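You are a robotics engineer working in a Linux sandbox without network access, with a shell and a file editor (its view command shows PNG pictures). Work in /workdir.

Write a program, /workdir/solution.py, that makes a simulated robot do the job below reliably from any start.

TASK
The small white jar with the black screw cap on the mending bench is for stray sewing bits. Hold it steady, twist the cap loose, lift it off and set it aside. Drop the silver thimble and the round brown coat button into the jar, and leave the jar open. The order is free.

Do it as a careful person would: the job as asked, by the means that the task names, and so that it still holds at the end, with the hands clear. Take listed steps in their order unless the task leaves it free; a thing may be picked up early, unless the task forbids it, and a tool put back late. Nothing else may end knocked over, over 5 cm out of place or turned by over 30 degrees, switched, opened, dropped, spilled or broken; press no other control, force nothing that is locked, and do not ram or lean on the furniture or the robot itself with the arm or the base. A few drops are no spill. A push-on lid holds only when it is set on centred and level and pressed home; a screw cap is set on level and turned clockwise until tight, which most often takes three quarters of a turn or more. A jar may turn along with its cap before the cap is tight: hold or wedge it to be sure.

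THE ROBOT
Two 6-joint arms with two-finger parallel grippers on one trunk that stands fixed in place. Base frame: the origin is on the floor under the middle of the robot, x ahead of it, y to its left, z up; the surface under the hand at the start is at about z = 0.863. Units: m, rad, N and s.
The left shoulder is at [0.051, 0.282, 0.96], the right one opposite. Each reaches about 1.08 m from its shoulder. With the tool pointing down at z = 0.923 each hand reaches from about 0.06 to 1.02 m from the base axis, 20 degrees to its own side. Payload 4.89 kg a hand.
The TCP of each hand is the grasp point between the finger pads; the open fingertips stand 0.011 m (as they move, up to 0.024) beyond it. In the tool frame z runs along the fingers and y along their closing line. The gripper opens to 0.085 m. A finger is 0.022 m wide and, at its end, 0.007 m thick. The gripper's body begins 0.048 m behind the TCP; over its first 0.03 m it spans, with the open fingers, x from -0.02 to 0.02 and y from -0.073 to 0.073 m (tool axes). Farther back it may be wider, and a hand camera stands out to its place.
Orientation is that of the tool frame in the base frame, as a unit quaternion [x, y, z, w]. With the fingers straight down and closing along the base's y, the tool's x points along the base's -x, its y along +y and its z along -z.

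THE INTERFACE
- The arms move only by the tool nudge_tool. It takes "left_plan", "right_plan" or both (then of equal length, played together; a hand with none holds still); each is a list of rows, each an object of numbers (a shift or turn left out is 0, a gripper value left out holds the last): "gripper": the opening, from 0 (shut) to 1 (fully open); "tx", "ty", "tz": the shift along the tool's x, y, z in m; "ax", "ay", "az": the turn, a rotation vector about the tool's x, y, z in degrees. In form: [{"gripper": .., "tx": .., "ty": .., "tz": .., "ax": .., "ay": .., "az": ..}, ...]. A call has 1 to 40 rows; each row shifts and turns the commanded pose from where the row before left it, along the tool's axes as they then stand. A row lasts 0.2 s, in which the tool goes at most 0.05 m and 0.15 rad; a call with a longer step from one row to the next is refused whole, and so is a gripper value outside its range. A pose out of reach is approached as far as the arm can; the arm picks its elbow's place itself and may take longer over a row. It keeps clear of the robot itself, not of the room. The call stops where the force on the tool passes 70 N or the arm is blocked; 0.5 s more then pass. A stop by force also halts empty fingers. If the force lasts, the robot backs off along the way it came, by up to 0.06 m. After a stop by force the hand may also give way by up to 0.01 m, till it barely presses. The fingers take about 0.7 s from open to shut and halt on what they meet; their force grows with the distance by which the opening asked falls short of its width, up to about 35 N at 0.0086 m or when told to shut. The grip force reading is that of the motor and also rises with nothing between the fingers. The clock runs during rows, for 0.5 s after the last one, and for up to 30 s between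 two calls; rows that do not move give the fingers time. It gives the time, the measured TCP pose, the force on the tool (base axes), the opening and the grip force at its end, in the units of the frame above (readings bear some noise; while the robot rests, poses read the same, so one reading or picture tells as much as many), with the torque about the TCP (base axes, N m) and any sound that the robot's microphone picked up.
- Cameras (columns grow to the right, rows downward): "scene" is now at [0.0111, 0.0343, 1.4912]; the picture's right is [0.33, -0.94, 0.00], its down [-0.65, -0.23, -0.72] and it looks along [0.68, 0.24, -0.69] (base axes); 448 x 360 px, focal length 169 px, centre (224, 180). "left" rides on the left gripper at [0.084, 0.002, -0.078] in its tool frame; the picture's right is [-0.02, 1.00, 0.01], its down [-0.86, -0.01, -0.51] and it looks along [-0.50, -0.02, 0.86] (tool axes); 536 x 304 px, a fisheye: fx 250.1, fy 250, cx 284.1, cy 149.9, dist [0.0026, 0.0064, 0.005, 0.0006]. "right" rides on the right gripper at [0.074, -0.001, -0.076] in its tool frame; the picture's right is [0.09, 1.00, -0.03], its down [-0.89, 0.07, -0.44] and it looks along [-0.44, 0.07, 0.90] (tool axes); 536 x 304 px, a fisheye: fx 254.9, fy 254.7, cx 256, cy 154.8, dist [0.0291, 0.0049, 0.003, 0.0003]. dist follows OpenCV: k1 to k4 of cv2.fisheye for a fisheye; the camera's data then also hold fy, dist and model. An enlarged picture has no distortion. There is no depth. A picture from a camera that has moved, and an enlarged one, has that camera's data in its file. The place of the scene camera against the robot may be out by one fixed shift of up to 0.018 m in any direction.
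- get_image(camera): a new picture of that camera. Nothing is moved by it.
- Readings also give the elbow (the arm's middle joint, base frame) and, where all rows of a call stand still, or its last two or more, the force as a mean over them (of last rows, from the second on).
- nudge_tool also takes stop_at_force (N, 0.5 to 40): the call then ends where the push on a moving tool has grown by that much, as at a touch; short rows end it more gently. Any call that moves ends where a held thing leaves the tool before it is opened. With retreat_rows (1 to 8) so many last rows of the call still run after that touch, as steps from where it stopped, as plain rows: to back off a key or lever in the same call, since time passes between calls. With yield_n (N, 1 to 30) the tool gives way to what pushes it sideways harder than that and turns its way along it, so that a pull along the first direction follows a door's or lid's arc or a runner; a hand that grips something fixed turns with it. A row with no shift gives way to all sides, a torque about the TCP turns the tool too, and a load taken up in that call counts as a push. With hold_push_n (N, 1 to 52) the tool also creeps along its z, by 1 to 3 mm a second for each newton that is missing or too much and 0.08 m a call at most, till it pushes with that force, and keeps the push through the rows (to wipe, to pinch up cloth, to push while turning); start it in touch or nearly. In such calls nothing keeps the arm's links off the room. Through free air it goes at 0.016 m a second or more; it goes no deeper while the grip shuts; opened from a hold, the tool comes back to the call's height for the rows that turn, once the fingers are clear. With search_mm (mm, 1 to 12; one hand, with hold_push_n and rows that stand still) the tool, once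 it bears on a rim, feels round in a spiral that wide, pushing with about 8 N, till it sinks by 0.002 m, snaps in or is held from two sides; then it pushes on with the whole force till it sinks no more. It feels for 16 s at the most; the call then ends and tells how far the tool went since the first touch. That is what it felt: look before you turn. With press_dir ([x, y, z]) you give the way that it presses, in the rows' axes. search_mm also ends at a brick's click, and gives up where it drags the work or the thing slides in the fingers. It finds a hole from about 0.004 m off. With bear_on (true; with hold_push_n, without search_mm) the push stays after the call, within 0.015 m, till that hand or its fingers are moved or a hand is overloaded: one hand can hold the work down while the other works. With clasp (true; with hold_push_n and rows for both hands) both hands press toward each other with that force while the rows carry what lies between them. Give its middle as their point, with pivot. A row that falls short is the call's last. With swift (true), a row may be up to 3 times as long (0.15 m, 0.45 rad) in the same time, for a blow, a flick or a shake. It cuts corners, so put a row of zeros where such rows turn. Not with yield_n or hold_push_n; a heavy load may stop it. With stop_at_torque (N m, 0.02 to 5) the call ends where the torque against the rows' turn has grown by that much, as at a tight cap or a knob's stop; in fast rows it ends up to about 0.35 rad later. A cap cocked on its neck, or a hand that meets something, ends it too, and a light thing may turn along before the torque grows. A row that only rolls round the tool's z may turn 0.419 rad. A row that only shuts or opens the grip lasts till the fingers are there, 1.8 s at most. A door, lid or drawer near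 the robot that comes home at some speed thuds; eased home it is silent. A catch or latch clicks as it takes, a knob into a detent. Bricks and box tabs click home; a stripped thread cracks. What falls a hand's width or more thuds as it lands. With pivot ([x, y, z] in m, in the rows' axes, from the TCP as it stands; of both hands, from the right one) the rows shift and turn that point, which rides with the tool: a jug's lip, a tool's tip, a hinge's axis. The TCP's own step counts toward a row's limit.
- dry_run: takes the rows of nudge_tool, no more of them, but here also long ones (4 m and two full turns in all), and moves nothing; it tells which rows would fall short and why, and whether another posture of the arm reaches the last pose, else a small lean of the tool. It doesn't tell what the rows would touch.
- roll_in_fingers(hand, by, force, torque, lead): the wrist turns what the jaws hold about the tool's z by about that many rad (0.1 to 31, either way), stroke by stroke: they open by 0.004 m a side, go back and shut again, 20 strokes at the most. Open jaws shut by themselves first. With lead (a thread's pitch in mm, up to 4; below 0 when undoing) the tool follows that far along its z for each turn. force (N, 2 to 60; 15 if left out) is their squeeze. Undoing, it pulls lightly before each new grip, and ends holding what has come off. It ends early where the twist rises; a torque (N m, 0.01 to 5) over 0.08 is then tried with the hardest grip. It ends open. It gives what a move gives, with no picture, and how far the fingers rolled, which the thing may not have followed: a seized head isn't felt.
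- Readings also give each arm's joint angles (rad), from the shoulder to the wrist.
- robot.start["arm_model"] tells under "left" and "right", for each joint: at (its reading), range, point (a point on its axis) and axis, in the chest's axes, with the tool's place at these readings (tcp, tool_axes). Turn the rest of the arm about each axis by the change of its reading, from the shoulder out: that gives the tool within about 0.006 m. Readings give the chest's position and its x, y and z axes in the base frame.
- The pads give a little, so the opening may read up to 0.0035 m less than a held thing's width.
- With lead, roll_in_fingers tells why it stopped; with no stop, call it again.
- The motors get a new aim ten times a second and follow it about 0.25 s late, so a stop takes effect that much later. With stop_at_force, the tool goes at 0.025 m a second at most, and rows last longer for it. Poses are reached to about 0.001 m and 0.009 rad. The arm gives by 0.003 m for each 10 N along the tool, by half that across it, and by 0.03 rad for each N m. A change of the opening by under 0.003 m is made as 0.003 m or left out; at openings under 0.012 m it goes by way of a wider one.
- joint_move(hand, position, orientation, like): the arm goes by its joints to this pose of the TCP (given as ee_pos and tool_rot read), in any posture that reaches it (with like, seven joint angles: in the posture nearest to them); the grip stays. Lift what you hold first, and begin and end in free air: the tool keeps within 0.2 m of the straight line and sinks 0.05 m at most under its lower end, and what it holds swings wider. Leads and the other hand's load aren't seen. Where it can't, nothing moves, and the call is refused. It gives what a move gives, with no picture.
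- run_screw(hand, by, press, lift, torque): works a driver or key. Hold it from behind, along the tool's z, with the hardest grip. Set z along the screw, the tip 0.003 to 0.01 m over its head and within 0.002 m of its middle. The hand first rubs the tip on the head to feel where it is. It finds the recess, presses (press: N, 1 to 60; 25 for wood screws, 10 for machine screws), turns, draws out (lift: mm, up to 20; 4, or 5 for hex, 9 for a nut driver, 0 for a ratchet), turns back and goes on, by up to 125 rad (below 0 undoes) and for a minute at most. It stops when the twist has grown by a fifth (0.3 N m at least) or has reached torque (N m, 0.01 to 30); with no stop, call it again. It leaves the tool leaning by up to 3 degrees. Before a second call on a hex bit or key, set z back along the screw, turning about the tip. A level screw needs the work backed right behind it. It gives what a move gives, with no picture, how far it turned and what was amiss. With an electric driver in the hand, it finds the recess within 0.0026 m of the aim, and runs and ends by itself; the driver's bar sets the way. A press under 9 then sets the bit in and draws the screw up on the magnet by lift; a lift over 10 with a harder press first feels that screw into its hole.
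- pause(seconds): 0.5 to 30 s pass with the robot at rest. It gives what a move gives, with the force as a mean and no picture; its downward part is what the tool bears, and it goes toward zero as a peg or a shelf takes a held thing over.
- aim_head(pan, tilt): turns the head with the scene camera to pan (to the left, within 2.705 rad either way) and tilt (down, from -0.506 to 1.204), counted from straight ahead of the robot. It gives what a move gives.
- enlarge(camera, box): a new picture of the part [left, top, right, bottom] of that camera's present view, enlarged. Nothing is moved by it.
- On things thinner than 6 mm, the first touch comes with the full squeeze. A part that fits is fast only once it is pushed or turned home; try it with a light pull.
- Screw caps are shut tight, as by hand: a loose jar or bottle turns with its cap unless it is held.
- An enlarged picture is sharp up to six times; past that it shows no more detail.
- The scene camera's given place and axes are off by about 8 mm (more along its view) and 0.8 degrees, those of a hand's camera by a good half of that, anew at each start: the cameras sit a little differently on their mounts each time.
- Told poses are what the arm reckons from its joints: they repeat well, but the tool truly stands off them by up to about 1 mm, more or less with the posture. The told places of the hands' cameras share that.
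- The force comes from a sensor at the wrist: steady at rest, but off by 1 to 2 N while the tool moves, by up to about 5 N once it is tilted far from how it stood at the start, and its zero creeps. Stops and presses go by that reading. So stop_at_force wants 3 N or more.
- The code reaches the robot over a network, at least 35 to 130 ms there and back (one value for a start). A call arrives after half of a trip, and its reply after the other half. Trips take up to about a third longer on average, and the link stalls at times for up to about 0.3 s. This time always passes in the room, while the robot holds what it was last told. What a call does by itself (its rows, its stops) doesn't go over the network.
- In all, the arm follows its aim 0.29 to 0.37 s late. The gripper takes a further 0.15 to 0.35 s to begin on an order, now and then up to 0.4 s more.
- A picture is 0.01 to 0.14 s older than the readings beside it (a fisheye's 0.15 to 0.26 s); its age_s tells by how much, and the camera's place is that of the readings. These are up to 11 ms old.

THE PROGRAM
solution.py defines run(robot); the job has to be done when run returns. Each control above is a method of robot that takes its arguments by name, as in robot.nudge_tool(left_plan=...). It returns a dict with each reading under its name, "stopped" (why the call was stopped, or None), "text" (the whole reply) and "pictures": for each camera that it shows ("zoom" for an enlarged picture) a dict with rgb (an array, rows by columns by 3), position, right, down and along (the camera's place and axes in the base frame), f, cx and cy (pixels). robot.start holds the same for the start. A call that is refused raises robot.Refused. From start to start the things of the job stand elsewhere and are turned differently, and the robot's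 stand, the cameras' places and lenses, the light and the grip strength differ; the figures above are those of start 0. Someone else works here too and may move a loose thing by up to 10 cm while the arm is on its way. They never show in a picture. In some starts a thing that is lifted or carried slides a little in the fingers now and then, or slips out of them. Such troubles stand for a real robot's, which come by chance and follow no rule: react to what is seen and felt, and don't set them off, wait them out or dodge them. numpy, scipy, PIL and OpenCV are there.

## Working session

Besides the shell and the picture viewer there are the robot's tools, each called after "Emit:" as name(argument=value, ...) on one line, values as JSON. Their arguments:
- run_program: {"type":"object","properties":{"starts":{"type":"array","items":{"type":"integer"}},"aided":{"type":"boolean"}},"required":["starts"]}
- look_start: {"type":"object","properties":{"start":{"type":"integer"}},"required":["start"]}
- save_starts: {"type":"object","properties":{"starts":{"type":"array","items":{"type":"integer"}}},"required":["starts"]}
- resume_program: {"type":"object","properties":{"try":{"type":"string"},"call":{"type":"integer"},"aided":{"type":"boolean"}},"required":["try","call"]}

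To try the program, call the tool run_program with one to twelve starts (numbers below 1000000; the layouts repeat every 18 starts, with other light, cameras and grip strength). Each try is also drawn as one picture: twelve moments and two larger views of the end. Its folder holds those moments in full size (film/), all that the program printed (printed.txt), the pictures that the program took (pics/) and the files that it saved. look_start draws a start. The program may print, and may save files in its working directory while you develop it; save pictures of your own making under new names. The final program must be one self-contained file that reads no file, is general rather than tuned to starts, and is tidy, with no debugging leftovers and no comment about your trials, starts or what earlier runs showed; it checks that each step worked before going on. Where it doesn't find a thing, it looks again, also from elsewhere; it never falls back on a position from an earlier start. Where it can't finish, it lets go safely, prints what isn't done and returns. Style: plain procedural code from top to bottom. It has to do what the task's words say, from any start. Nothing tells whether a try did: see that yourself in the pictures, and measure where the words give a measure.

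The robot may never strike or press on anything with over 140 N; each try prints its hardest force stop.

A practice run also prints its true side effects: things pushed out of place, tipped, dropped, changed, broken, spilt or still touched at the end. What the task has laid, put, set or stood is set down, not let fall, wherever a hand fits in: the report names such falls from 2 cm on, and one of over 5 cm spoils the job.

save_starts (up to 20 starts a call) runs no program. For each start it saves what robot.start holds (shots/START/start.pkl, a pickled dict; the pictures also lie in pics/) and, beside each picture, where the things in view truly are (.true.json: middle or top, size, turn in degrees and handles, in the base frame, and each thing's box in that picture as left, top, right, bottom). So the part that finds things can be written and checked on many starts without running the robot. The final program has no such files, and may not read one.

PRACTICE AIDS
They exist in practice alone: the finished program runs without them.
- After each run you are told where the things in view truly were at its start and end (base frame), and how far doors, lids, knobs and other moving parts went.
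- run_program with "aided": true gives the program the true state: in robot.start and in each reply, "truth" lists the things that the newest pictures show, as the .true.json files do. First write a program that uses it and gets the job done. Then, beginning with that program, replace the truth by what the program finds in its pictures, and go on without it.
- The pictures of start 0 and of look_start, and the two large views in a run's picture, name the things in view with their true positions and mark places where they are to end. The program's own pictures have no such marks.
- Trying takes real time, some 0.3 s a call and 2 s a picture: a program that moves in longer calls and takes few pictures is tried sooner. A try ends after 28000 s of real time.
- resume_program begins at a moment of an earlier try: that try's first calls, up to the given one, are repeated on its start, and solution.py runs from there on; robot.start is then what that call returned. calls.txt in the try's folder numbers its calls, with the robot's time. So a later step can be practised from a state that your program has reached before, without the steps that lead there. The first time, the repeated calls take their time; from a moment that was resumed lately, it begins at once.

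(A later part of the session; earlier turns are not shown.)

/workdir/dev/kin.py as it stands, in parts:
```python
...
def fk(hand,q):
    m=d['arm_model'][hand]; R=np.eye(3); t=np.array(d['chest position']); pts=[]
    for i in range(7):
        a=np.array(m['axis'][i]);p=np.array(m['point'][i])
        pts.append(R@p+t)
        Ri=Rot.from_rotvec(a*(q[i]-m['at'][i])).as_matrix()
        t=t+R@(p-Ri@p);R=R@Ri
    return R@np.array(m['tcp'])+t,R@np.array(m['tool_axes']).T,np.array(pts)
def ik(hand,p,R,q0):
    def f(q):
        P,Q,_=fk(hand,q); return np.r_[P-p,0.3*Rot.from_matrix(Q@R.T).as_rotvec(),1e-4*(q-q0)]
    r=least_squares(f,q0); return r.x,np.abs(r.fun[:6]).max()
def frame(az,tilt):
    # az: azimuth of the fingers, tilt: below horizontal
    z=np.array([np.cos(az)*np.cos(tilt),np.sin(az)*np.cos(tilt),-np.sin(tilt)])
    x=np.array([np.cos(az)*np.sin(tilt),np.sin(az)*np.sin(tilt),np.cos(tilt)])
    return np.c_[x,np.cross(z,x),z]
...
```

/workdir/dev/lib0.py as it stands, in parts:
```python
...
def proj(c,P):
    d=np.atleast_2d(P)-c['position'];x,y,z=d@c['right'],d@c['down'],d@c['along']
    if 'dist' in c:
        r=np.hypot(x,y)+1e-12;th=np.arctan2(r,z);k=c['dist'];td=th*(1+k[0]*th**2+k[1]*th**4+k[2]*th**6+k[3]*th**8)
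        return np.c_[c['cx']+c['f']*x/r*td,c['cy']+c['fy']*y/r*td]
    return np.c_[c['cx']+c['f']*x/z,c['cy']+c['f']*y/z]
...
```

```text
truly, parts that move: thread tension dial turns from 0 (shut) to 180 (open) degrees: 90 at the start, 90 to 90 on the way, 90 at the end; sewing machine handwheel turns from 0 (shut) to 360 (open) degrees: 0 at the start, 0 to 0 on the way, 0 at the end; bobbin winder slides from 0 (shut) to 14 (open) mm: 0 at the start, 0 to 0 on the way, 0 at the end; sewing machine run switch turns from -10 (shut) to 10 (open) degrees: -10 at the start, -10 to -10 on the way, -10 at the end; bobbins drawer slides from 0 (shut) to 110 (open) mm: -0 at the start, -0 to -0 on the way, -0 at the end; label text dial turns from 0 (shut) to 180 (open) degrees: 0 at the start, 0 to 0 on the way, 0 at the end; label print button slides from 0 (shut) to 3 (open) mm: -0 at the start, -0 to -0 on the way, -0 at the end; heat press clamp lever turns from 0 (shut) to 100 (open) degrees: 100 at the start, 100 to 100 on the way, 100 at the end

start 50: the program ran to its end; ended at 40 s after 44 calls; force stops 0; side effects: none; picture: runs/007_start50/film.png
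truly, at the start (base frame, m): odds jar middle [0.639, 0.021, 0.89], turned -160.0 degrees; thimble middle [0.688, -0.341, 0.863], turned 154.0 degrees; coat button middle [0.576, 0.358, 0.855], turned 24.0 degrees; odds jar cap middle [0.639, 0.021, 0.922], turned -160.0 degrees; size tab middle [0.715, -0.046, 0.854], turned -50.0 degrees
truly, at the end (base frame, m): odds jar middle [0.639, 0.021, 0.89], turned -160.0 degrees; thimble middle [0.688, -0.341, 0.863], turned 154.0 degrees; coat button middle [0.576, 0.358, 0.855], turned 24.0 degrees; odds jar cap middle [0.639, 0.021, 0.922], turned -160.0 degrees; size tab middle [0.715, -0.046, 0.854], turned -50.0 degrees; coat button middle [0.797, 0.02, 0.855], turned -175.0 degrees; iron-on patch middle [0.821, 0.443, 0.854], turned 171.0 degrees; heat press clamp lever middle [1.036, 0.441, 1.066], turned to 100.0 degrees (shut 0.0, open 100.0); iron-on patch middle [0.88, 0.459, 0.854], turned 149.0 degrees; heat press dial middle [0.93, 0.52, 0.884], turned to 0.0 degrees (shut 0.0, open 200.0); thread spool middle [0.837, -0.179, 0.878], turned 162.0 degrees; denim offcut middle [0.841, 0.584, 0.855], its own corners [[0.763, 0.649, 0.854], [0.777, 0.512, 0.855], [0.914, 0.521, 0.854], [0.9, 0.657, 0.856]], 100% lying open; cocktail napkin middle [0.897, 0.188, 0.854], its own corners [[0.803, 0.276, 0.854], [0.808, 0.099, 0.854], [0.985, 0.102, 0.854], [0.981, 0.279, 0.854]], 100% lying open; thread spool middle [0.884, -0.195, 0.878], turned 157.0 degrees; presser foot lever middle [1.099, 0.289, 1.016], slid to 0.0002 (shut 0.0, open 0.015); shuttle cover middle [1.016, 0.241, 0.894], turned to -0.0 degrees (shut 0.0, open 80.0)
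truly, parts that move: shuttle cover turns from 0 (shut) to 80 (open) degrees: -0 at the start, -0 to -0 on the way, -0 at the end; sewing machine run switch turns from -10 (shut) to 10 (open) degrees: -10 at the start, -10 to -10 on the way, -10 at the end; sewing machine power switch turns from -10 (shut) to 10 (open) degrees: -10 at the start, -10 to -10 on the way, -10 at the end; heat press dial turns from 0 (shut) to 200 (open) degrees: 0 at the start, 0 to 0 on the way, 0 at the end; heat press clamp lever turns from 0 (shut) to 100 (open) degrees: 100 at the start, 100 to 100 on the way, 100 at the end; stitch count dial turns from 0 (shut) to 90 (open) degrees: 0 at the start, 0 to 0 on the way, 0 at the end; sewing machine handwheel turns from 0 (shut) to 360 (open) degrees: 0 at the start, 0 to 0 on the way, 0 at the end; heat press switch turns from -10 (shut) to 10 (open) degrees: -10 at the start, -10 to -10 on the way, -10 at the end

start 52: the program ran to its end; ended at 26 s after 39 calls; force stops 0; side effects: none; picture: runs/007_start52/film.png
truly, at the start (base frame, m): odds jar middle [0.443, -0.064, 0.89], turned -175.0 degrees; thimble middle [0.659, -0.233, 0.864], turned 64.0 degrees; coat button middle [0.462, 0.027, 0.855], turned 151.0 degrees; thread tension dial middle [0.767, 0.088, 1.089], turned to 90.0 degrees (shut 0.0, open 180.0); sewing tape measure middle [0.534, -0.419, 0.862], turned -123.0 degrees; cocktail napkin middle [0.615, 0.134, 0.855], its own corners [[0.537, 0.236, 0.855], [0.513, 0.061, 0.855], [0.688, 0.035, 0.855], [0.713, 0.21, 0.855]], 100% lying open; lint roller middle [0.59, -0.521, 0.88], turned -136.0 degrees; needle bar middle [0.81, 0.162, 0.982], slid to -0.0 (shut 0.0, open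 0.014); shuttle cover middle [0.741, 0.167, 0.894], turned to -0.0 degrees (shut 0.0, open 80.0); presser foot lever middle [0.831, 0.2, 1.017], slid to 0.0002 (shut 0.0, open 0.015); odds jar cap middle [0.443, -0.064, 0.923], turned -175.0 degrees; empty bobbin middle [0.581, -0.267, 0.86], turned -170.0 degrees; label print button middle [0.785, -0.448, 0.917], slid to -0.0 (shut 0.0, open 0.003); heat press clamp lever middle [0.794, 0.36, 1.067], turned to 100.0 degrees (shut 0.0, open 100.0); sewing machine handwheel middle [0.804, -0.197, 1.064], turned to 0.0 degrees (shut 0.0, open 360.0); thread spool middle [0.596, -0.213, 0.879], turned 133.0 degrees
truly, at the end (base frame, m): odds jar middle [0.443, -0.064, 0.89], turned -175.0 degrees; thimble middle [0.659, -0.233, 0.864], turned 64.0 degrees; coat button middle [0.462, 0.027, 0.855], turned 151.0 degrees; odds jar cap middle [0.443, -0.064, 0.923], turned -175.0 degrees; thread spool middle [0.485, -0.156, 0.879], turned 165.0 degrees; size tab middle [0.591, -0.101, 0.855], turned -56.0 degrees; empty bobbin middle [0.59, -0.148, 0.86], turned -142.0 degrees; coat button middle [0.622, -0.073, 0.855], turned 176.0 degrees; thread spool middle [0.596, -0.213, 0.879], turned 133.0 degrees; empty bobbin middle [0.581, -0.267, 0.86], turned -170.0 degrees; heat press clamp lever middle [0.794, 0.36, 1.067], turned to 100.0 degrees (shut 0.0, open 100.0); cocktail napkin middle [0.615, 0.134, 0.855], its own corners [[0.537, 0.236, 0.855], [0.513, 0.061, 0.855], [0.688, 0.035, 0.855], [0.713, 0.21, 0.855]], 100% lying open; sewing machine power switch middle [0.717, -0.147, 0.892], turned to -10.0 degrees (shut -10.0, open 10.0); iron-on patch middle [0.558, 0.386, 0.855], turned 157.0 degrees; iron-on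 patch middle [0.669, 0.326, 0.855], turned 144.0 degrees; presser foot lever middle [0.831, 0.2, 1.017], slid to 0.0002 (shut 0.0, open 0.015)
truly, parts that move: thread tension dial turns from 0 (shut) to 180 (open) degrees: 90 at the start, 90 to 90 on the way, 90 at the end; needle bar slides from 0 (shut) to 14 (open) mm: -0 at the start, -0 to -0 on the way, -0 at the end; shuttle cover turns from 0 (shut) to 80 (open) degrees: -0 at the start, -0 to -0 on the way, -0 at the end; presser foot lever slides from 0 (shut) to 15 (open) mm: 0.2 at the start, 0.2 to 0.2 on the way, 0.2 at the end; label print button slides from 0 (shut) to 3 (open) mm: -0 at the start, -0 to -0 on the way, -0 at the end; heat press clamp lever turns from 0 (shut) to 100 (open) degrees: 100 at the start, 100 to 100 on the way, 100 at the end; sewing machine handwheel turns from 0 (shut) to 360 (open) degrees: 0 at the start, 0 to 0 on the way, 0 at the end; label text dial turns from 0 (shut) to 180 (open) degrees: 0 at the start, 0 to 0 on the way, 0 at the end
```

```bash
cd /workdir && cat > dev/v1.py <<'E'
import sys,glob,pickle;sys.path.insert(0,'dev')
from lib0 import *
def crop(pic,P,half,res):
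    a=P-pic['position'];d=np.linalg.norm(a);a/=d
    r=np.cross(a,[0,0,1.]);r/=np.linalg.norm(r);dn=np.cross(a,r)
    n=int(half/res);g=np.arange(-n,n+1)*res
    X=P+g[None,:,None]*r+g[:,None,None]*dn
    uv=proj(pic,X.reshape(-1,3)).reshape(2*n+1,2*n+1,2).astype(np.float32)
    return cv2.remap(pic['rgb'],uv,None,cv2.INTER_LINEAR)
rowsx=[]
for f in sorted(glob.glob('runs/007*/data.pkl')):
    LOG,T,z0=pickle.load(open(f,'rb'))
    ims=[]
    for name,mx in(('thimble',3),('coat button',6),('empty bobbin',6)):
        l=[crop(pic,np.array(t['centre']),0.025,0.0005)[:100,:100] for tag,kind,cam,t,pic,tr in LOG if t and t['name']==name]
        ims+=(l+[np.zeros((100,100,3),np.uint8)]*6)[:mx]
    rowsx.append(np.hstack(ims))
cv2.imwrite('dev/m1.png',np.vstack(rowsx)[...,::-1])
E
python3 dev/v1.py
```

```text
(no output)
```

View /workdir/dev/m1.png

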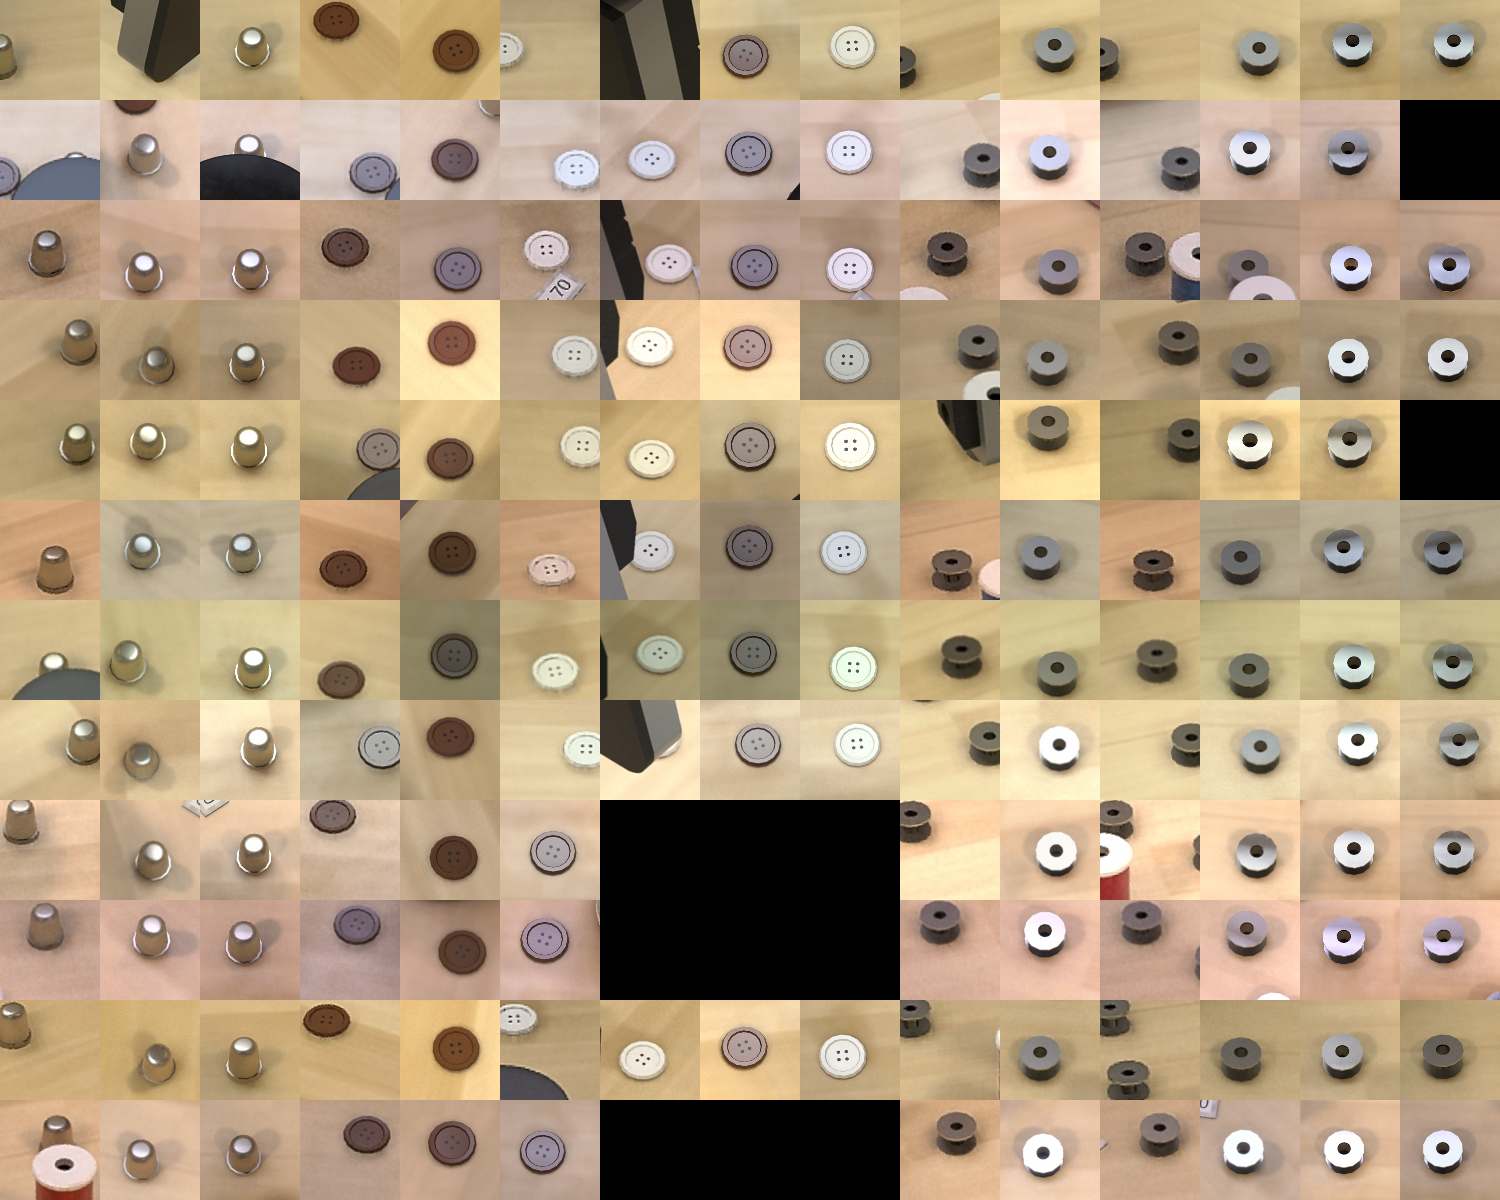

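```bash
cd /workdir && cat > dev/vis.py <<'E'
import cv2
import numpy as np
UP = np.array([0.0, 0.0, 1.0])
SHAPES = {
    "shut jar": [[(0.062, 0.0305), (0.0765, 0.0305)], [(0.002, 0.036), (0.047, 0.036)]],
    "open jar": [[(0.073, 0.0247)], [(0.073, 0.027)], [(0.058, 0.030), (0.061, 0.030)], [(0.002, 0.036), (0.047, 0.036)]],
    "cap": [[(0.0, 0.0305), (0.0145, 0.0305)]],
    "thimble": [[(0.001, 0.0092), (0.0155, 0.0063), (0.018, 0.005), (0.0192, 0.003)]],
    "button": [[(0.003, 0.0088)], [(0.0005, 0.0117), (0.0025, 0.0117)]],
    "bobbin": [[(0.012, 0.003)], [(0.0115, 0.0098)], [(0.0005, 0.0098)]],
}

def unit(v):
    return v / np.linalg.norm(v)

def project(cam, points):
    """Pixel positions of base-frame points in a pinhole or fisheye picture."""
    d = points - cam["position"]
    x, y, z = d @ cam["right"], d @ cam["down"], d @ cam["along"]
    if cam.get("model") == "fisheye":
        r = np.hypot(x, y) + 1e-9
        angle = np.arctan2(r, z)
        gain = angle * np.polyval([*cam["dist"][::-1], 1], angle ** 2) / r
    else:
        gain = 1 / np.maximum(z, 1e-3)
    return np.stack([cam["cx"] + cam["f"] * x * gain, cam["cy"] + cam.get("fy", cam["f"]) * y * gain], -1)

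def sample(pic, points):
    """The picture's log colours at a grid of points, and which of them it shows."""
    uv = project(pic, points).astype(np.float32)
    rgb = pic["rgb"].astype(np.float32)
    height, width = rgb.shape[:2]
    shown = ((uv >= 0) & (uv <= (width - 1, height - 1))).all(-1)
    stride = np.median(np.linalg.norm(np.diff(uv, axis=1), axis=-1))
    if 1.5 < stride < 20:
        rgb = cv2.GaussianBlur(rgb, (0, 0), 0.35 * stride)
    return np.log(cv2.remap(rgb, uv, None, cv2.INTER_LINEAR, borderMode=cv2.BORDER_REPLICATE) + 15), shown

def close_up(pic, centre, half, pixel):
    """Redraws a picture as an upright pinhole view that looks straight at centre."""
    along = unit(centre - pic["position"])
    right = unit(np.cross(along, UP + (1e-6, 0, 0)))
    down = np.cross(along, right)
    n = int(half / pixel)
    steps = np.arange(-n, n + 1) * pixel
    image, shown = sample(pic, centre + steps[None, :, None] * right + steps[:, None, None] * down)
    return dict(position=pic["position"], along=along, right=right, down=down, cx=n, cy=n,
                f=np.linalg.norm(centre - pic["position"]) / pixel, image=image, shown=shown)

def edge_maps(view):
    """For 16 directions of the normal: how clearly, 0 to 1, each pixel lies on such an edge."""
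    smooth = cv2.GaussianBlur(view["image"], (0, 0), 1.0)
    gy, gx = np.gradient(smooth, axis=(0, 1))
    channel = np.argmax(gx ** 2 + gy ** 2, -1)[..., None]
    gx, gy = (np.take_along_axis(g, channel, -1)[..., 0] for g in (gx, gy))
    size = np.hypot(gx, gy) + 1e-6
    ridge = size / cv2.dilate(size, np.ones((3, 3))) * np.clip((size - 0.008) / 0.02, 0, 1) * view["shown"]
    gx, gy = gx / size, gy / size
    return [ridge * np.square(np.square(np.square(gx * np.float32(np.cos(a)) + gy * np.float32(np.sin(a))))) for a in np.arange(16) * np.pi / 16]

def outline(view, shape, place, scale=1.0, axis=UP):
    """Pixels and normal directions (of 16) along the visible edges of a round thing resting at place."""
    side = unit(np.cross(axis, (0.6, 0.5, 0.4)))
    turn = np.linspace(0, 2 * np.pi, 48, endpoint=False)[:, None]
    circle = np.cos(turn) * side + np.sin(turn) * np.cross(axis, side)
    parts = [scale * np.vstack([h * axis + r * circle for h, r in rings]) for rings in SHAPES[shape]]
    if axis[2] < 1:
        body = np.vstack(parts)
        place = place - [*(axis[:2] * (body @ axis).max() / 2), body[:, 2].min()]
    hulls, found = [], []
    for part in parts:
        hull = cv2.convexHull(project(view, place + part).astype(np.float32))[:, 0]
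        loop = np.vstack([hull, hull[:1]])
        run = np.r_[0, np.cumsum(np.linalg.norm(np.diff(loop, axis=0), axis=1))]
        at = np.linspace(0, run[-1], int(run[-1] / 3) + 1, endpoint=False)
        points = np.c_[np.interp(at, run, loop[:, 0]), np.interp(at, run, loop[:, 1])]
        way = np.roll(points, -1, 0) - np.roll(points, 1, 0)
        normals = np.arctan2(way[:, 0], -way[:, 1]) * 16 / np.pi
        found += [(u, v, n) for (u, v), n in zip(points, normals)
                  if all(cv2.pointPolygonTest(h, (u, v), True) < -1.5 for h in hulls)]
        hulls.append(hull)
    return np.round(found).astype(int)

def match(pic, shape, guess, reach, axes=(UP,)):
    """Best fit of a shape's edges within reach of guess: its score (0 to 1), place, scale and axis."""
    rings = np.vstack(SHAPES[shape])
    middle = UP * np.mean([h for h, _ in SHAPES[shape][0]])
    pixel = 0.0007 if rings[:, 1].max() > 0.02 else 0.0004
    best = dict(place=guess)
    for window in (reach, 4 * pixel):
        place, n = best["place"], int(window / pixel)
        view = close_up(pic, place + middle, window + 1.3 * np.hypot(*rings.max(0)), pixel)
        edges = edge_maps(view)
        best = dict(score=-1)
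        for axis in axes:
            for scale in (0.94, 0.97, 1.0, 1.03, 1.06):
                points = outline(view, shape, place, scale, axis)
                points[:, :2] = np.clip(points[:, :2], n, 2 * view["cx"] - n)
                votes = sum(edges[k % 16][v - n:v + n + 1, u - n:u + n + 1] for u, v, k in points) / len(points)
                _, score, _, (u, v) = cv2.minMaxLoc(votes)
                if score > best["score"]:
                    ray = view["along"] * view["f"] + (u - n) * view["right"] + (v - n) * view["down"]
                    hit = view["position"] + ray * (place + middle - view["position"])[2] / ray[2]
                    best = dict(score=score, place=hit - middle, scale=scale, axis=axis, ray=unit(ray))
        axes = (best["axis"],)
    return best
E
cat > dev/v2.py <<'E'
import sys,glob,pickle,time;sys.path.insert(0,'dev')
from vis import *
np.set_printoptions(precision=2,suppress=True,linewidth=160)
D=[]
for f in sorted(glob.glob('runs/007*/data.pkl')):
    LOG,T,z0=pickle.load(open(f,'rb'))
    for tag,kind,cam,t,pic,tr in LOG:
        if not t or t['name']=='area':continue
        n={'odds jar':'shut jar','coat button':'button','empty bobbin':'bobbin','thimble':'thimble'}[t['name']]
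        P=np.r_[t['centre'][:2],z0]
        t0=time.time();m=match(pic,n,P,0.028 if cam=='scene' else 0.014);dt=time.time()-t0
        white=n=='button' and abs(abs(t['yaw'])-180)<9
        o=[match(pic,s,m['place'],0.008)['score'] for s in(('thimble','button','bobbin') if n!='shut jar' else('shut jar','open jar'))]
        D.append(dict(f=f,tag=tag,cam=cam,n=n,white=white,m=m,o=o,P=P,pic=pic,dt=dt))
pickle.dump(D,open('dev/D.pkl','wb'))
for n in('thimble','button','bobbin','shut jar'):
    for v in('scene','far','near'):
        d=[x for x in D if x['n']==n and (x['cam'] if x['cam']=='scene' else x['tag'])==v]
        o=np.array([x['o'] for x in d])
        print(n,v,len(d),'own',np.sort([x['m']['score'] for x in d])[:5],'med',np.median(o,0),'max',o.max(0),'scale',np.mean([x['m']['scale'] for x in d]).round(3),'dt',np.mean([x['dt'] for x in d]).round(2),'err',np.std([(x['m']['place']-x['P'])[:2]*1000 for x in d],0))
E
python3 dev/v2.py
```

```text
thimble scene 12 own [0.32 0.48 0.56 0.62 0.68] med [0.68 0.38 0.37] max [0.76 0.69 0.52] scale 1.015 dt 0.02 err [13.64 14.29]
thimble far 12 own [0.39 0.7  0.7  0.71 0.72] med [0.73 0.47 0.49] max [0.82 0.52 0.64] scale 1.02 dt 0.01 err [5.72 4.06]
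thimble near 12 own [0.46 0.7  0.71 0.71 0.72] med [0.72 0.41 0.44] max [0.79 0.45 0.49] scale 1.025 dt 0.02 err [4.51 2.35]
button scene 21 own [0.51 0.55 0.57 0.58 0.58] med [0.44 0.62 0.45] max [0.6  0.72 0.52] scale 0.979 dt 0.02 err [11.89 13.18]
button far 21 own [0.14 0.22 0.56 0.63 0.64] med [0.57 0.73 0.49] max [0.73 0.8  0.57] scale 1.004 dt 0.01 err [5.58 4.19]
button near 21 own [0.69 0.71 0.71 0.72 0.74] med [0.63 0.81 0.58] max [0.68 0.87 0.63] scale 0.99 dt 0.02 err [4.11 2.19]
bobbin scene 24 own [0.26 0.53 0.59 0.6  0.6 ] med [0.5  0.43 0.7 ] max [0.55 0.55 0.74] scale 1.01 dt 0.02 err [15.8  14.09]
bobbin far 22 own [0.51 0.72 0.74 0.75 0.76] med [0.52 0.44 0.78] max [0.58 0.49 0.81] scale 1.012 dt 0.02 err [7.43 3.14]
bobbin near 24 own [0.52 0.6  0.75 0.75 0.75] med [0.47 0.47 0.78] max [0.52 0.52 0.81] scale 1.011 dt 0.02 err [4.55 2.33]
shut jar scene 12 own [0.61 0.64 0.64 0.65 0.65] med [0.69 0.46] max [0.72 0.49] scale 1.01 dt 0.05 err [11.64 12.43]
shut jar far 12 own [0.73 0.73 0.73 0.74 0.74] med [0.75 0.45] max [0.79 0.47] scale 0.99 dt 0.05 err [4.83 4.71]
shut jar near 12 own [0.61 0.62 0.64 0.64 0.67] med [0.68 0.5 ] max [0.77 0.53] scale 0.985 dt 0.05 err [4.62 2.44]
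```

```bash
cd /workdir && cat > dev/v3.py <<'E'
import sys,glob,pickle,time,json,copy;sys.path.insert(0,'dev')
import vis;from vis import *
D=pickle.load(open('dev/D.pkl','rb'))
def load(f):
    c={k:(np.array(v) if isinstance(v,list) else v) for k,v in json.load(open(f+'.json')).items()};c['rgb']=cv2.imread(f+'.png')[...,::-1];return c
for f in('005_start9/pics/069_zoom','005_start9/pics/055_zoom','005_start9/pics/056_left','006_start9/pics/098_zoom','005_start9/pics/071_zoom'):
    pic=load('runs/'+f);m=match(pic,'open jar',np.array([.364,.015,.868]),0.025);print(f,m['score'],m['place'],m['scale'])
    D.append(dict(n='open jar',pic=pic,m=m,cam='x',tag='x'))
def prep(n):
    out=[]
    for x in D:
        if x['n']==n and x['m']['score']>(0.6 if n!='open jar' else 0.3):
            px=0.0007 if 'jar' in n else 0.0004
            v=close_up(x['pic'],x['m']['place']+UP*(0.04 if 'jar' in n else 0.008),0.07 if 'jar' in n else 0.022,px);out.append((v,np.array(edge_maps(v)),x['m']))
    return out
def sc(n,V):
    s=[]
    for v,E,m in V:
        b=0
        for k in(0.97,1,1.03):
            p=outline(v,n,m['place'],k)
            g=np.arange(-3,4)
            b=max(b,E[p[:,2,None,None]%16,p[:,1,None,None]+g[:,None],p[:,0,None,None]+g].mean(0).max())
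        s.append(b)
    return np.mean(s)
SHAPES['thimble']=[[(0.002,0.0083),(0.0155,0.0063),(0.018,0.005),(0.0192,0.003)],[(0.001,0.0093)]]
ims=[]
for n in('thimble','button','bobbin','shut jar','open jar'):
    V=prep(n)[:24];best=sc(n,V);b0=best
    for st in(0.0008,0.0004,0.0004,0.0002):
        for i,part in enumerate(SHAPES[n]):
            for j in range(len(part)):
                for k in(0,1):
                    if k==0 and (i,j)==(0,len(part)-1):continue
                    for sg in(1,-1):
                        while 1:
                            old=part[j];new=list(old);new[k]=round(new[k]+sg*st*(2 if k==0 and 'jar' in n else 1),5);part[j]=tuple(new);s=sc(n,V)
                            if s>best+0.001:best=s
                            else:part[j]=old;break
    print(n,round(b0,3),round(best,3),SHAPES[n])
    row=[]
    for v,E,m in V[:5]:
        im=cv2.resize(np.clip(np.exp(v['image'])-15,0,255).astype(np.uint8),(260,260),interpolation=cv2.INTER_CUBIC);k=260/v['image'].shape[0]
        for u,w,_ in outline(v,n,m['place']):cv2.circle(im,(int((u+.5)*k),int((w+.5)*k)),1,(255,0,0),-1)
        row.append(im)
    if n in('thimble','shut jar','open jar'):ims.append(np.hstack(row))
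cv2.imwrite('dev/m1.png',np.vstack(ims)[...,::-1])
E
time python3 dev/v3.py
```

```text
005_start9/pics/069_zoom 0.7437422871589661 [0.35782377 0.0097889  0.868     ] 1.06
005_start9/pics/055_zoom 0.6535859107971191 [0.36151189 0.01352659 0.868     ] 1.0
005_start9/pics/056_left 0.5774235725402832 [0.3654198  0.02238242 0.868     ] 1.06
006_start9/pics/098_zoom 0.6845147609710693 [0.36297014 0.01618585 0.868     ] 1.0
005_start9/pics/071_zoom 0.5546155571937561 [0.36151172 0.01352726 0.868     ] 1.0
thimble 0.674 0.725 [[(0.002, 0.0091), (0.0163, 0.0063), (0.0188, 0.005), (0.0192, 0.003)], [(0.0018, 0.0093)]]
button 0.702 0.763 [[(0.003, 0.008)], [(0.0017, 0.0119), (0.0025, 0.0117)]]
bobbin 0.751 0.796 [[(0.012, 0.0032)], [(0.0113, 0.01)], [(0.0011, 0.0098)]]
shut jar 0.689 0.774 [[(0.058, 0.0309), (0.0765, 0.0309)], [(0.0048, 0.0364), (0.0422, 0.036)]]
open jar 0.614 0.745 [[(0.073, 0.0253)], [(0.073, 0.0282)], [(0.056, 0.031), (0.0642, 0.0298)], [(0.0028, 0.0364), (0.0414, 0.0364)]]
real	0m13.297s
user	0m13.186s
sys	0m0.196s
```

View /workdir/dev/m1.png

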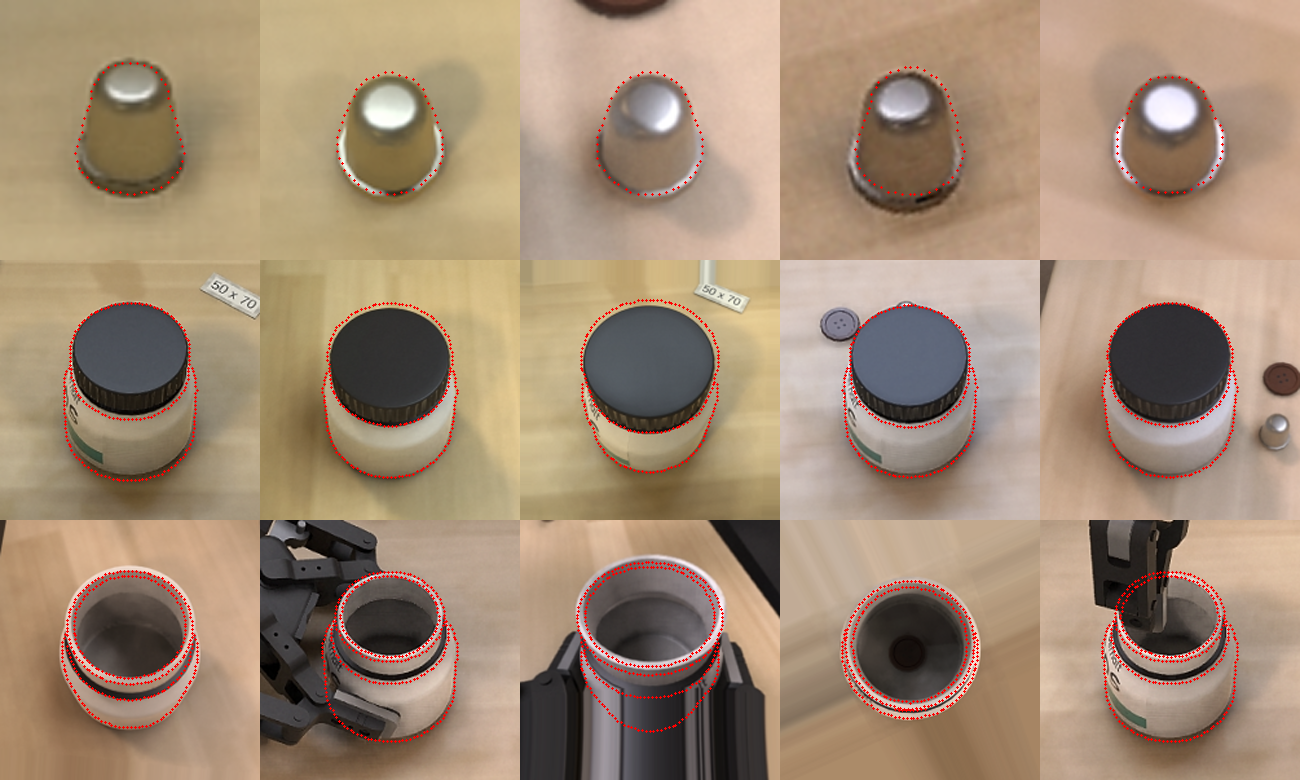

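```bash
cd /workdir && cat >> dev/vis.py <<'E'

def ground(centre, half, cell):
    """A level square grid of points around centre."""
    steps = np.arange(-half, half, cell)
    return centre + np.stack(np.meshgrid(steps, steps, [0.0], indexing="ij"), -1)[:, :, 0]

def like_bench(image, known):
    """Where a top view has about the colour that it mostly has in the known part."""
    known = known & (image.mean(-1) >= np.median(image.mean(-1)[known]) - 0.1)
    change = image - np.median(image[known], axis=0)
    light = change.mean(-1)
    return (np.linalg.norm(change - light[..., None], axis=-1) < 0.2) & (np.abs(light) < 0.55)

def spots(pic, centre, half, radius):
    """Places on the bench where something of about that radius stands out, the clearest first."""
    cell = radius / 5
    points = ground(centre, half, cell)
    image, shown = sample(pic, points)
    if not shown.any():
        return []
    around = cv2.medianBlur((image * 85 - 225).astype(np.uint8), 35).astype(np.float32) / 85 + 225 / 85
    odd = cv2.GaussianBlur(np.linalg.norm(image - around, axis=-1), (0, 0), 2.2)
    ring = [np.roll(odd, (round(11 * np.cos(a)), round(11 * np.sin(a))), (0, 1)) for a in np.arange(12) * np.pi / 6]
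    clear = (odd - 1.5 * np.median(ring, axis=0)) * shown * like_bench(around, shown)
    peaks = (clear == cv2.dilate(clear, np.ones((11, 11)))) & (clear > 0.04)
    order=np.argsort(-clear[peaks])
    return points[peaks][order],clear[peaks][order]
E
cat > dev/v4.py <<'E'
import sys,glob,pickle,time,json,copy;sys.path.insert(0,'dev')
import vis;from vis import *
np.set_printoptions(precision=2,suppress=True,linewidth=160)
ims=[]
for f in sorted(glob.glob('runs/007*/data.pkl')):
    LOG,T,z0=pickle.load(open(f,'rb'))
    g=lambda n:[np.array(t['centre']) for t in T if t['name']==n and not(n=='coat button' and abs(abs(t['yaw'])-180)<9)][0]
    J=g('odds jar');J[2]=z0;out=f[-11:-9]
    for tag,kind,cam,t,pic,tr in LOG[:3]+[LOG[5]]:
        t0=time.time();P,c=spots(pic,J+[0.1,0,0.006],0.55,0.011);out+=f' | {cam} n={len(P)}'
        for n in('thimble','coat button'):
            d=np.linalg.norm((P-g(n))[:,:2],axis=1);k=np.argmin(d);out+=f' {k}:{c[k]:.2f}' if d[k]<(0.036 if cam=='scene' else 0.02) else ' --'
        if kind=='wide':
            P,c=spots(pic,np.array([0.5,0,z0+0.07]),0.45,0.031);d=np.linalg.norm((P-J)[:,:2],axis=1);k=np.argmin(d);out+=f' J{k}/{len(P)}:{c[k]:.2f}' if d[k]<0.04 else ' J--'
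    print(out,round(time.time()-t0,2))
    for pic in(LOG[0][4],LOG[2][4]):
        G=ground(J,0.3,0.003);im,sh=sample(pic,G);r=np.linalg.norm(G-J,axis=-1)
        ok=like_bench(im,sh&(r<0.15))&sh
        gy,gx=np.gradient(cv2.GaussianBlur(im,(0,0),1),axis=(0,1));e=np.hypot(gx,gy).max(-1)>0.045
        v=np.clip(np.exp(im)-15,0,255).astype(np.uint8);v[~ok]=v[~ok]//2+np.uint8([0,0,120]);v[e]=(255,0,0);ims.append(v[::-1,::-1])
cv2.imwrite('dev/m1.png',np.vstack([np.hstack(ims[i:i+8]) for i in(0,8,16)])[...,::-1])
E
python3 dev/v4.py
cat > dev/k2.py <<'E'
import sys;sys.path.insert(0,'dev')
from kin import *
for jar in ([0.2,0.14],[0.2,0.05],[0.2,-0.1],[0.28,0.14],[0.3,-0.21],[0.4,0.14],[0.5,-0.21],[0.6,0.14],[0.75,0.1],[0.75,-0.2]):
    v=np.array(jar)-[0.06,0.42];az=min(np.degrees(np.arctan2(v[1],v[0])-np.arccos(min(1,0.361/np.linalg.norm(v))))-8,-106)
    J=np.r_[jar,0.86];Rh=frame(np.radians(az),np.radians(15));b=-Rh[:,2]
    q=np.array(d['arm_model']['left']['at']);way=[(np.array([.38,.38,1.12]),-180,90),(J+b*[.08,.08,0]+[0,0,.16],az,90),(J+b*[.08,.08,0]+[0,0,.14],az,15),(J+b*0.08+[0,0,.033],az,15),(J+[0,0,.033],az,15)];Q=[];W=[]
    for (p0,a0,t0),(p1,a1,t1) in zip(way,way[1:]):
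        for s in np.linspace(0,1,9):
            q,e=ik('left',p0+(p1-p0)*s,frame(np.radians(a0+(a1-a0)*s),np.radians(t0+(t1-t0)*s)),q);Q.append(np.r_[q,e]);W.append(fk('left',q)[2][4]-J)
    Q=np.array(Q);W=np.array(W);print(jar,round(az),'q2min %.2f elbow %.2f q5min %.2f err %.4f'%(Q[:,1].min(),Q[:,3].max(),Q[:,5].min(),Q[:,7].max()),'w1 zmin %.3f xmax %.3f'%(W[:,2].min(),W[9:,0].max()))
E
python3 dev/k2.py
```

```text
36 | scene n=154 13:0.77 1:1.46 J0/39:0.90 | left n=78 -- 3:1.32 J2/17:1.45 | right n=101 1:1.75 -- J1/22:1.47 | scene n=48 11:0.67 -- 0.09
37 | scene n=113 30:0.46 30:0.46 J4/32:0.80 | left n=72 21:0.50 10:1.00 J2/17:1.39 | right n=75 20:0.55 2:1.50 J3/19:1.34 | scene n=36 18:0.28 18:0.28 0.09
38 | scene n=140 13:0.96 10:1.03 J3/38:0.80 | left n=76 13:0.73 23:0.37 J1/20:1.36 | right n=82 16:0.60 2:1.37 J3/22:1.16 | scene n=45 7:0.76 -- 0.09
39 | scene n=136 10:0.77 0:1.44 J5/33:0.65 | left n=106 18:0.67 3:1.28 J4/17:1.06 | right n=91 15:0.61 2:1.44 J2/22:1.03 | scene n=50 7:0.75 -- 0.09
40 | scene n=113 21:0.52 57:0.23 J4/35:0.62 | left n=82 13:0.74 10:0.96 J3/19:1.00 | right n=67 18:0.47 3:1.28 J2/17:0.97 | scene n=36 8:0.68 -- 0.09
41 | scene n=213 20:0.91 9:1.34 J0/41:1.37 | left n=74 19:0.67 7:1.25 J0/24:1.68 | right n=114 20:0.48 3:1.18 J0/20:1.54 | scene n=53 9:0.73 -- 0.09
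42 | scene n=125 13:0.66 7:1.02 J2/34:0.84 | left n=87 17:0.54 14:0.68 J1/24:1.48 | right n=89 24:0.55 0:1.53 J0/19:1.35 | scene n=37 5:0.71 -- 0.09
44 | scene n=143 11:0.84 64:0.16 J3/34:0.94 | left n=89 21:0.65 6:1.25 J1/21:1.53 | right n=86 11:0.56 4:1.14 J1/18:1.52 | scene n=44 -- -- 0.09
46 | scene n=165 17:0.83 24:0.75 J4/29:1.10 | left n=80 18:0.72 3:1.35 J1/23:1.22 | right n=94 20:0.51 3:1.34 J2/20:1.24 | scene n=51 13:0.67 -- 0.09
47 | scene n=150 9:0.80 26:0.41 J3/35:0.76 | left n=103 15:0.66 3:1.18 J2/19:1.33 | right n=97 13:0.66 4:1.11 J1/21:1.37 | scene n=46 9:0.63 -- 0.09
50 | scene n=168 20:0.74 148:0.05 J2/28:1.16 | left n=96 27:0.40 2:1.34 J4/24:1.32 | right n=86 12:0.57 2:1.24 J3/22:1.27 | scene n=43 5:0.69 -- 0.09
52 | scene n=171 39:0.47 15:0.80 J3/31:0.80 | left n=81 14:0.69 8:0.89 J1/17:1.37 | right n=74 17:0.51 2:1.27 J0/18:1.32 | scene n=55 26:0.38 -- 0.09
[0.2, 0.14] -106 q2min -0.85 elbow 2.77 q5min 0.74 err 0.0000 w1 zmin 0.188 xmax -0.021
[0.2, 0.05] -106 q2min -0.70 elbow 2.79 q5min 0.34 err 0.0000 w1 zmin 0.160 xmax 0.021
[0.2, -0.1] -131 q2min -0.50 elbow 2.27 q5min 0.30 err 0.0000 w1 zmin 0.144 xmax 0.192
[0.28, 0.14] -106 q2min -0.56 elbow 2.58 q5min 0.62 err 0.0000 w1 zmin 0.185 xmax -0.007
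[0.3, -0.21] -135 q2min -0.48 elbow 2.00 q5min 0.30 err 0.0000 w1 zmin 0.144 xmax 0.219
[0.4, 0.14] -106 q2min -0.48 elbow 2.27 q5min 0.54 err 0.0000 w1 zmin 0.182 xmax 0.002
[0.5, -0.21] -125 q2min -0.48 elbow 1.99 q5min 0.30 err 0.0000 w1 zmin 0.143 xmax 0.155
[0.6, 0.14] -106 q2min -0.48 elbow 1.99 q5min 0.48 err 0.0000 w1 zmin 0.179 xmax 0.009
[0.75, 0.1] -106 q2min -0.48 elbow 1.99 q5min 0.42 err 0.0000 w1 zmin 0.173 xmax 0.013
[0.75, -0.2] -117 q2min -0.48 elbow 1.99 q5min 0.30 err 0.0164 w1 zmin 0.143 xmax 0.098
```

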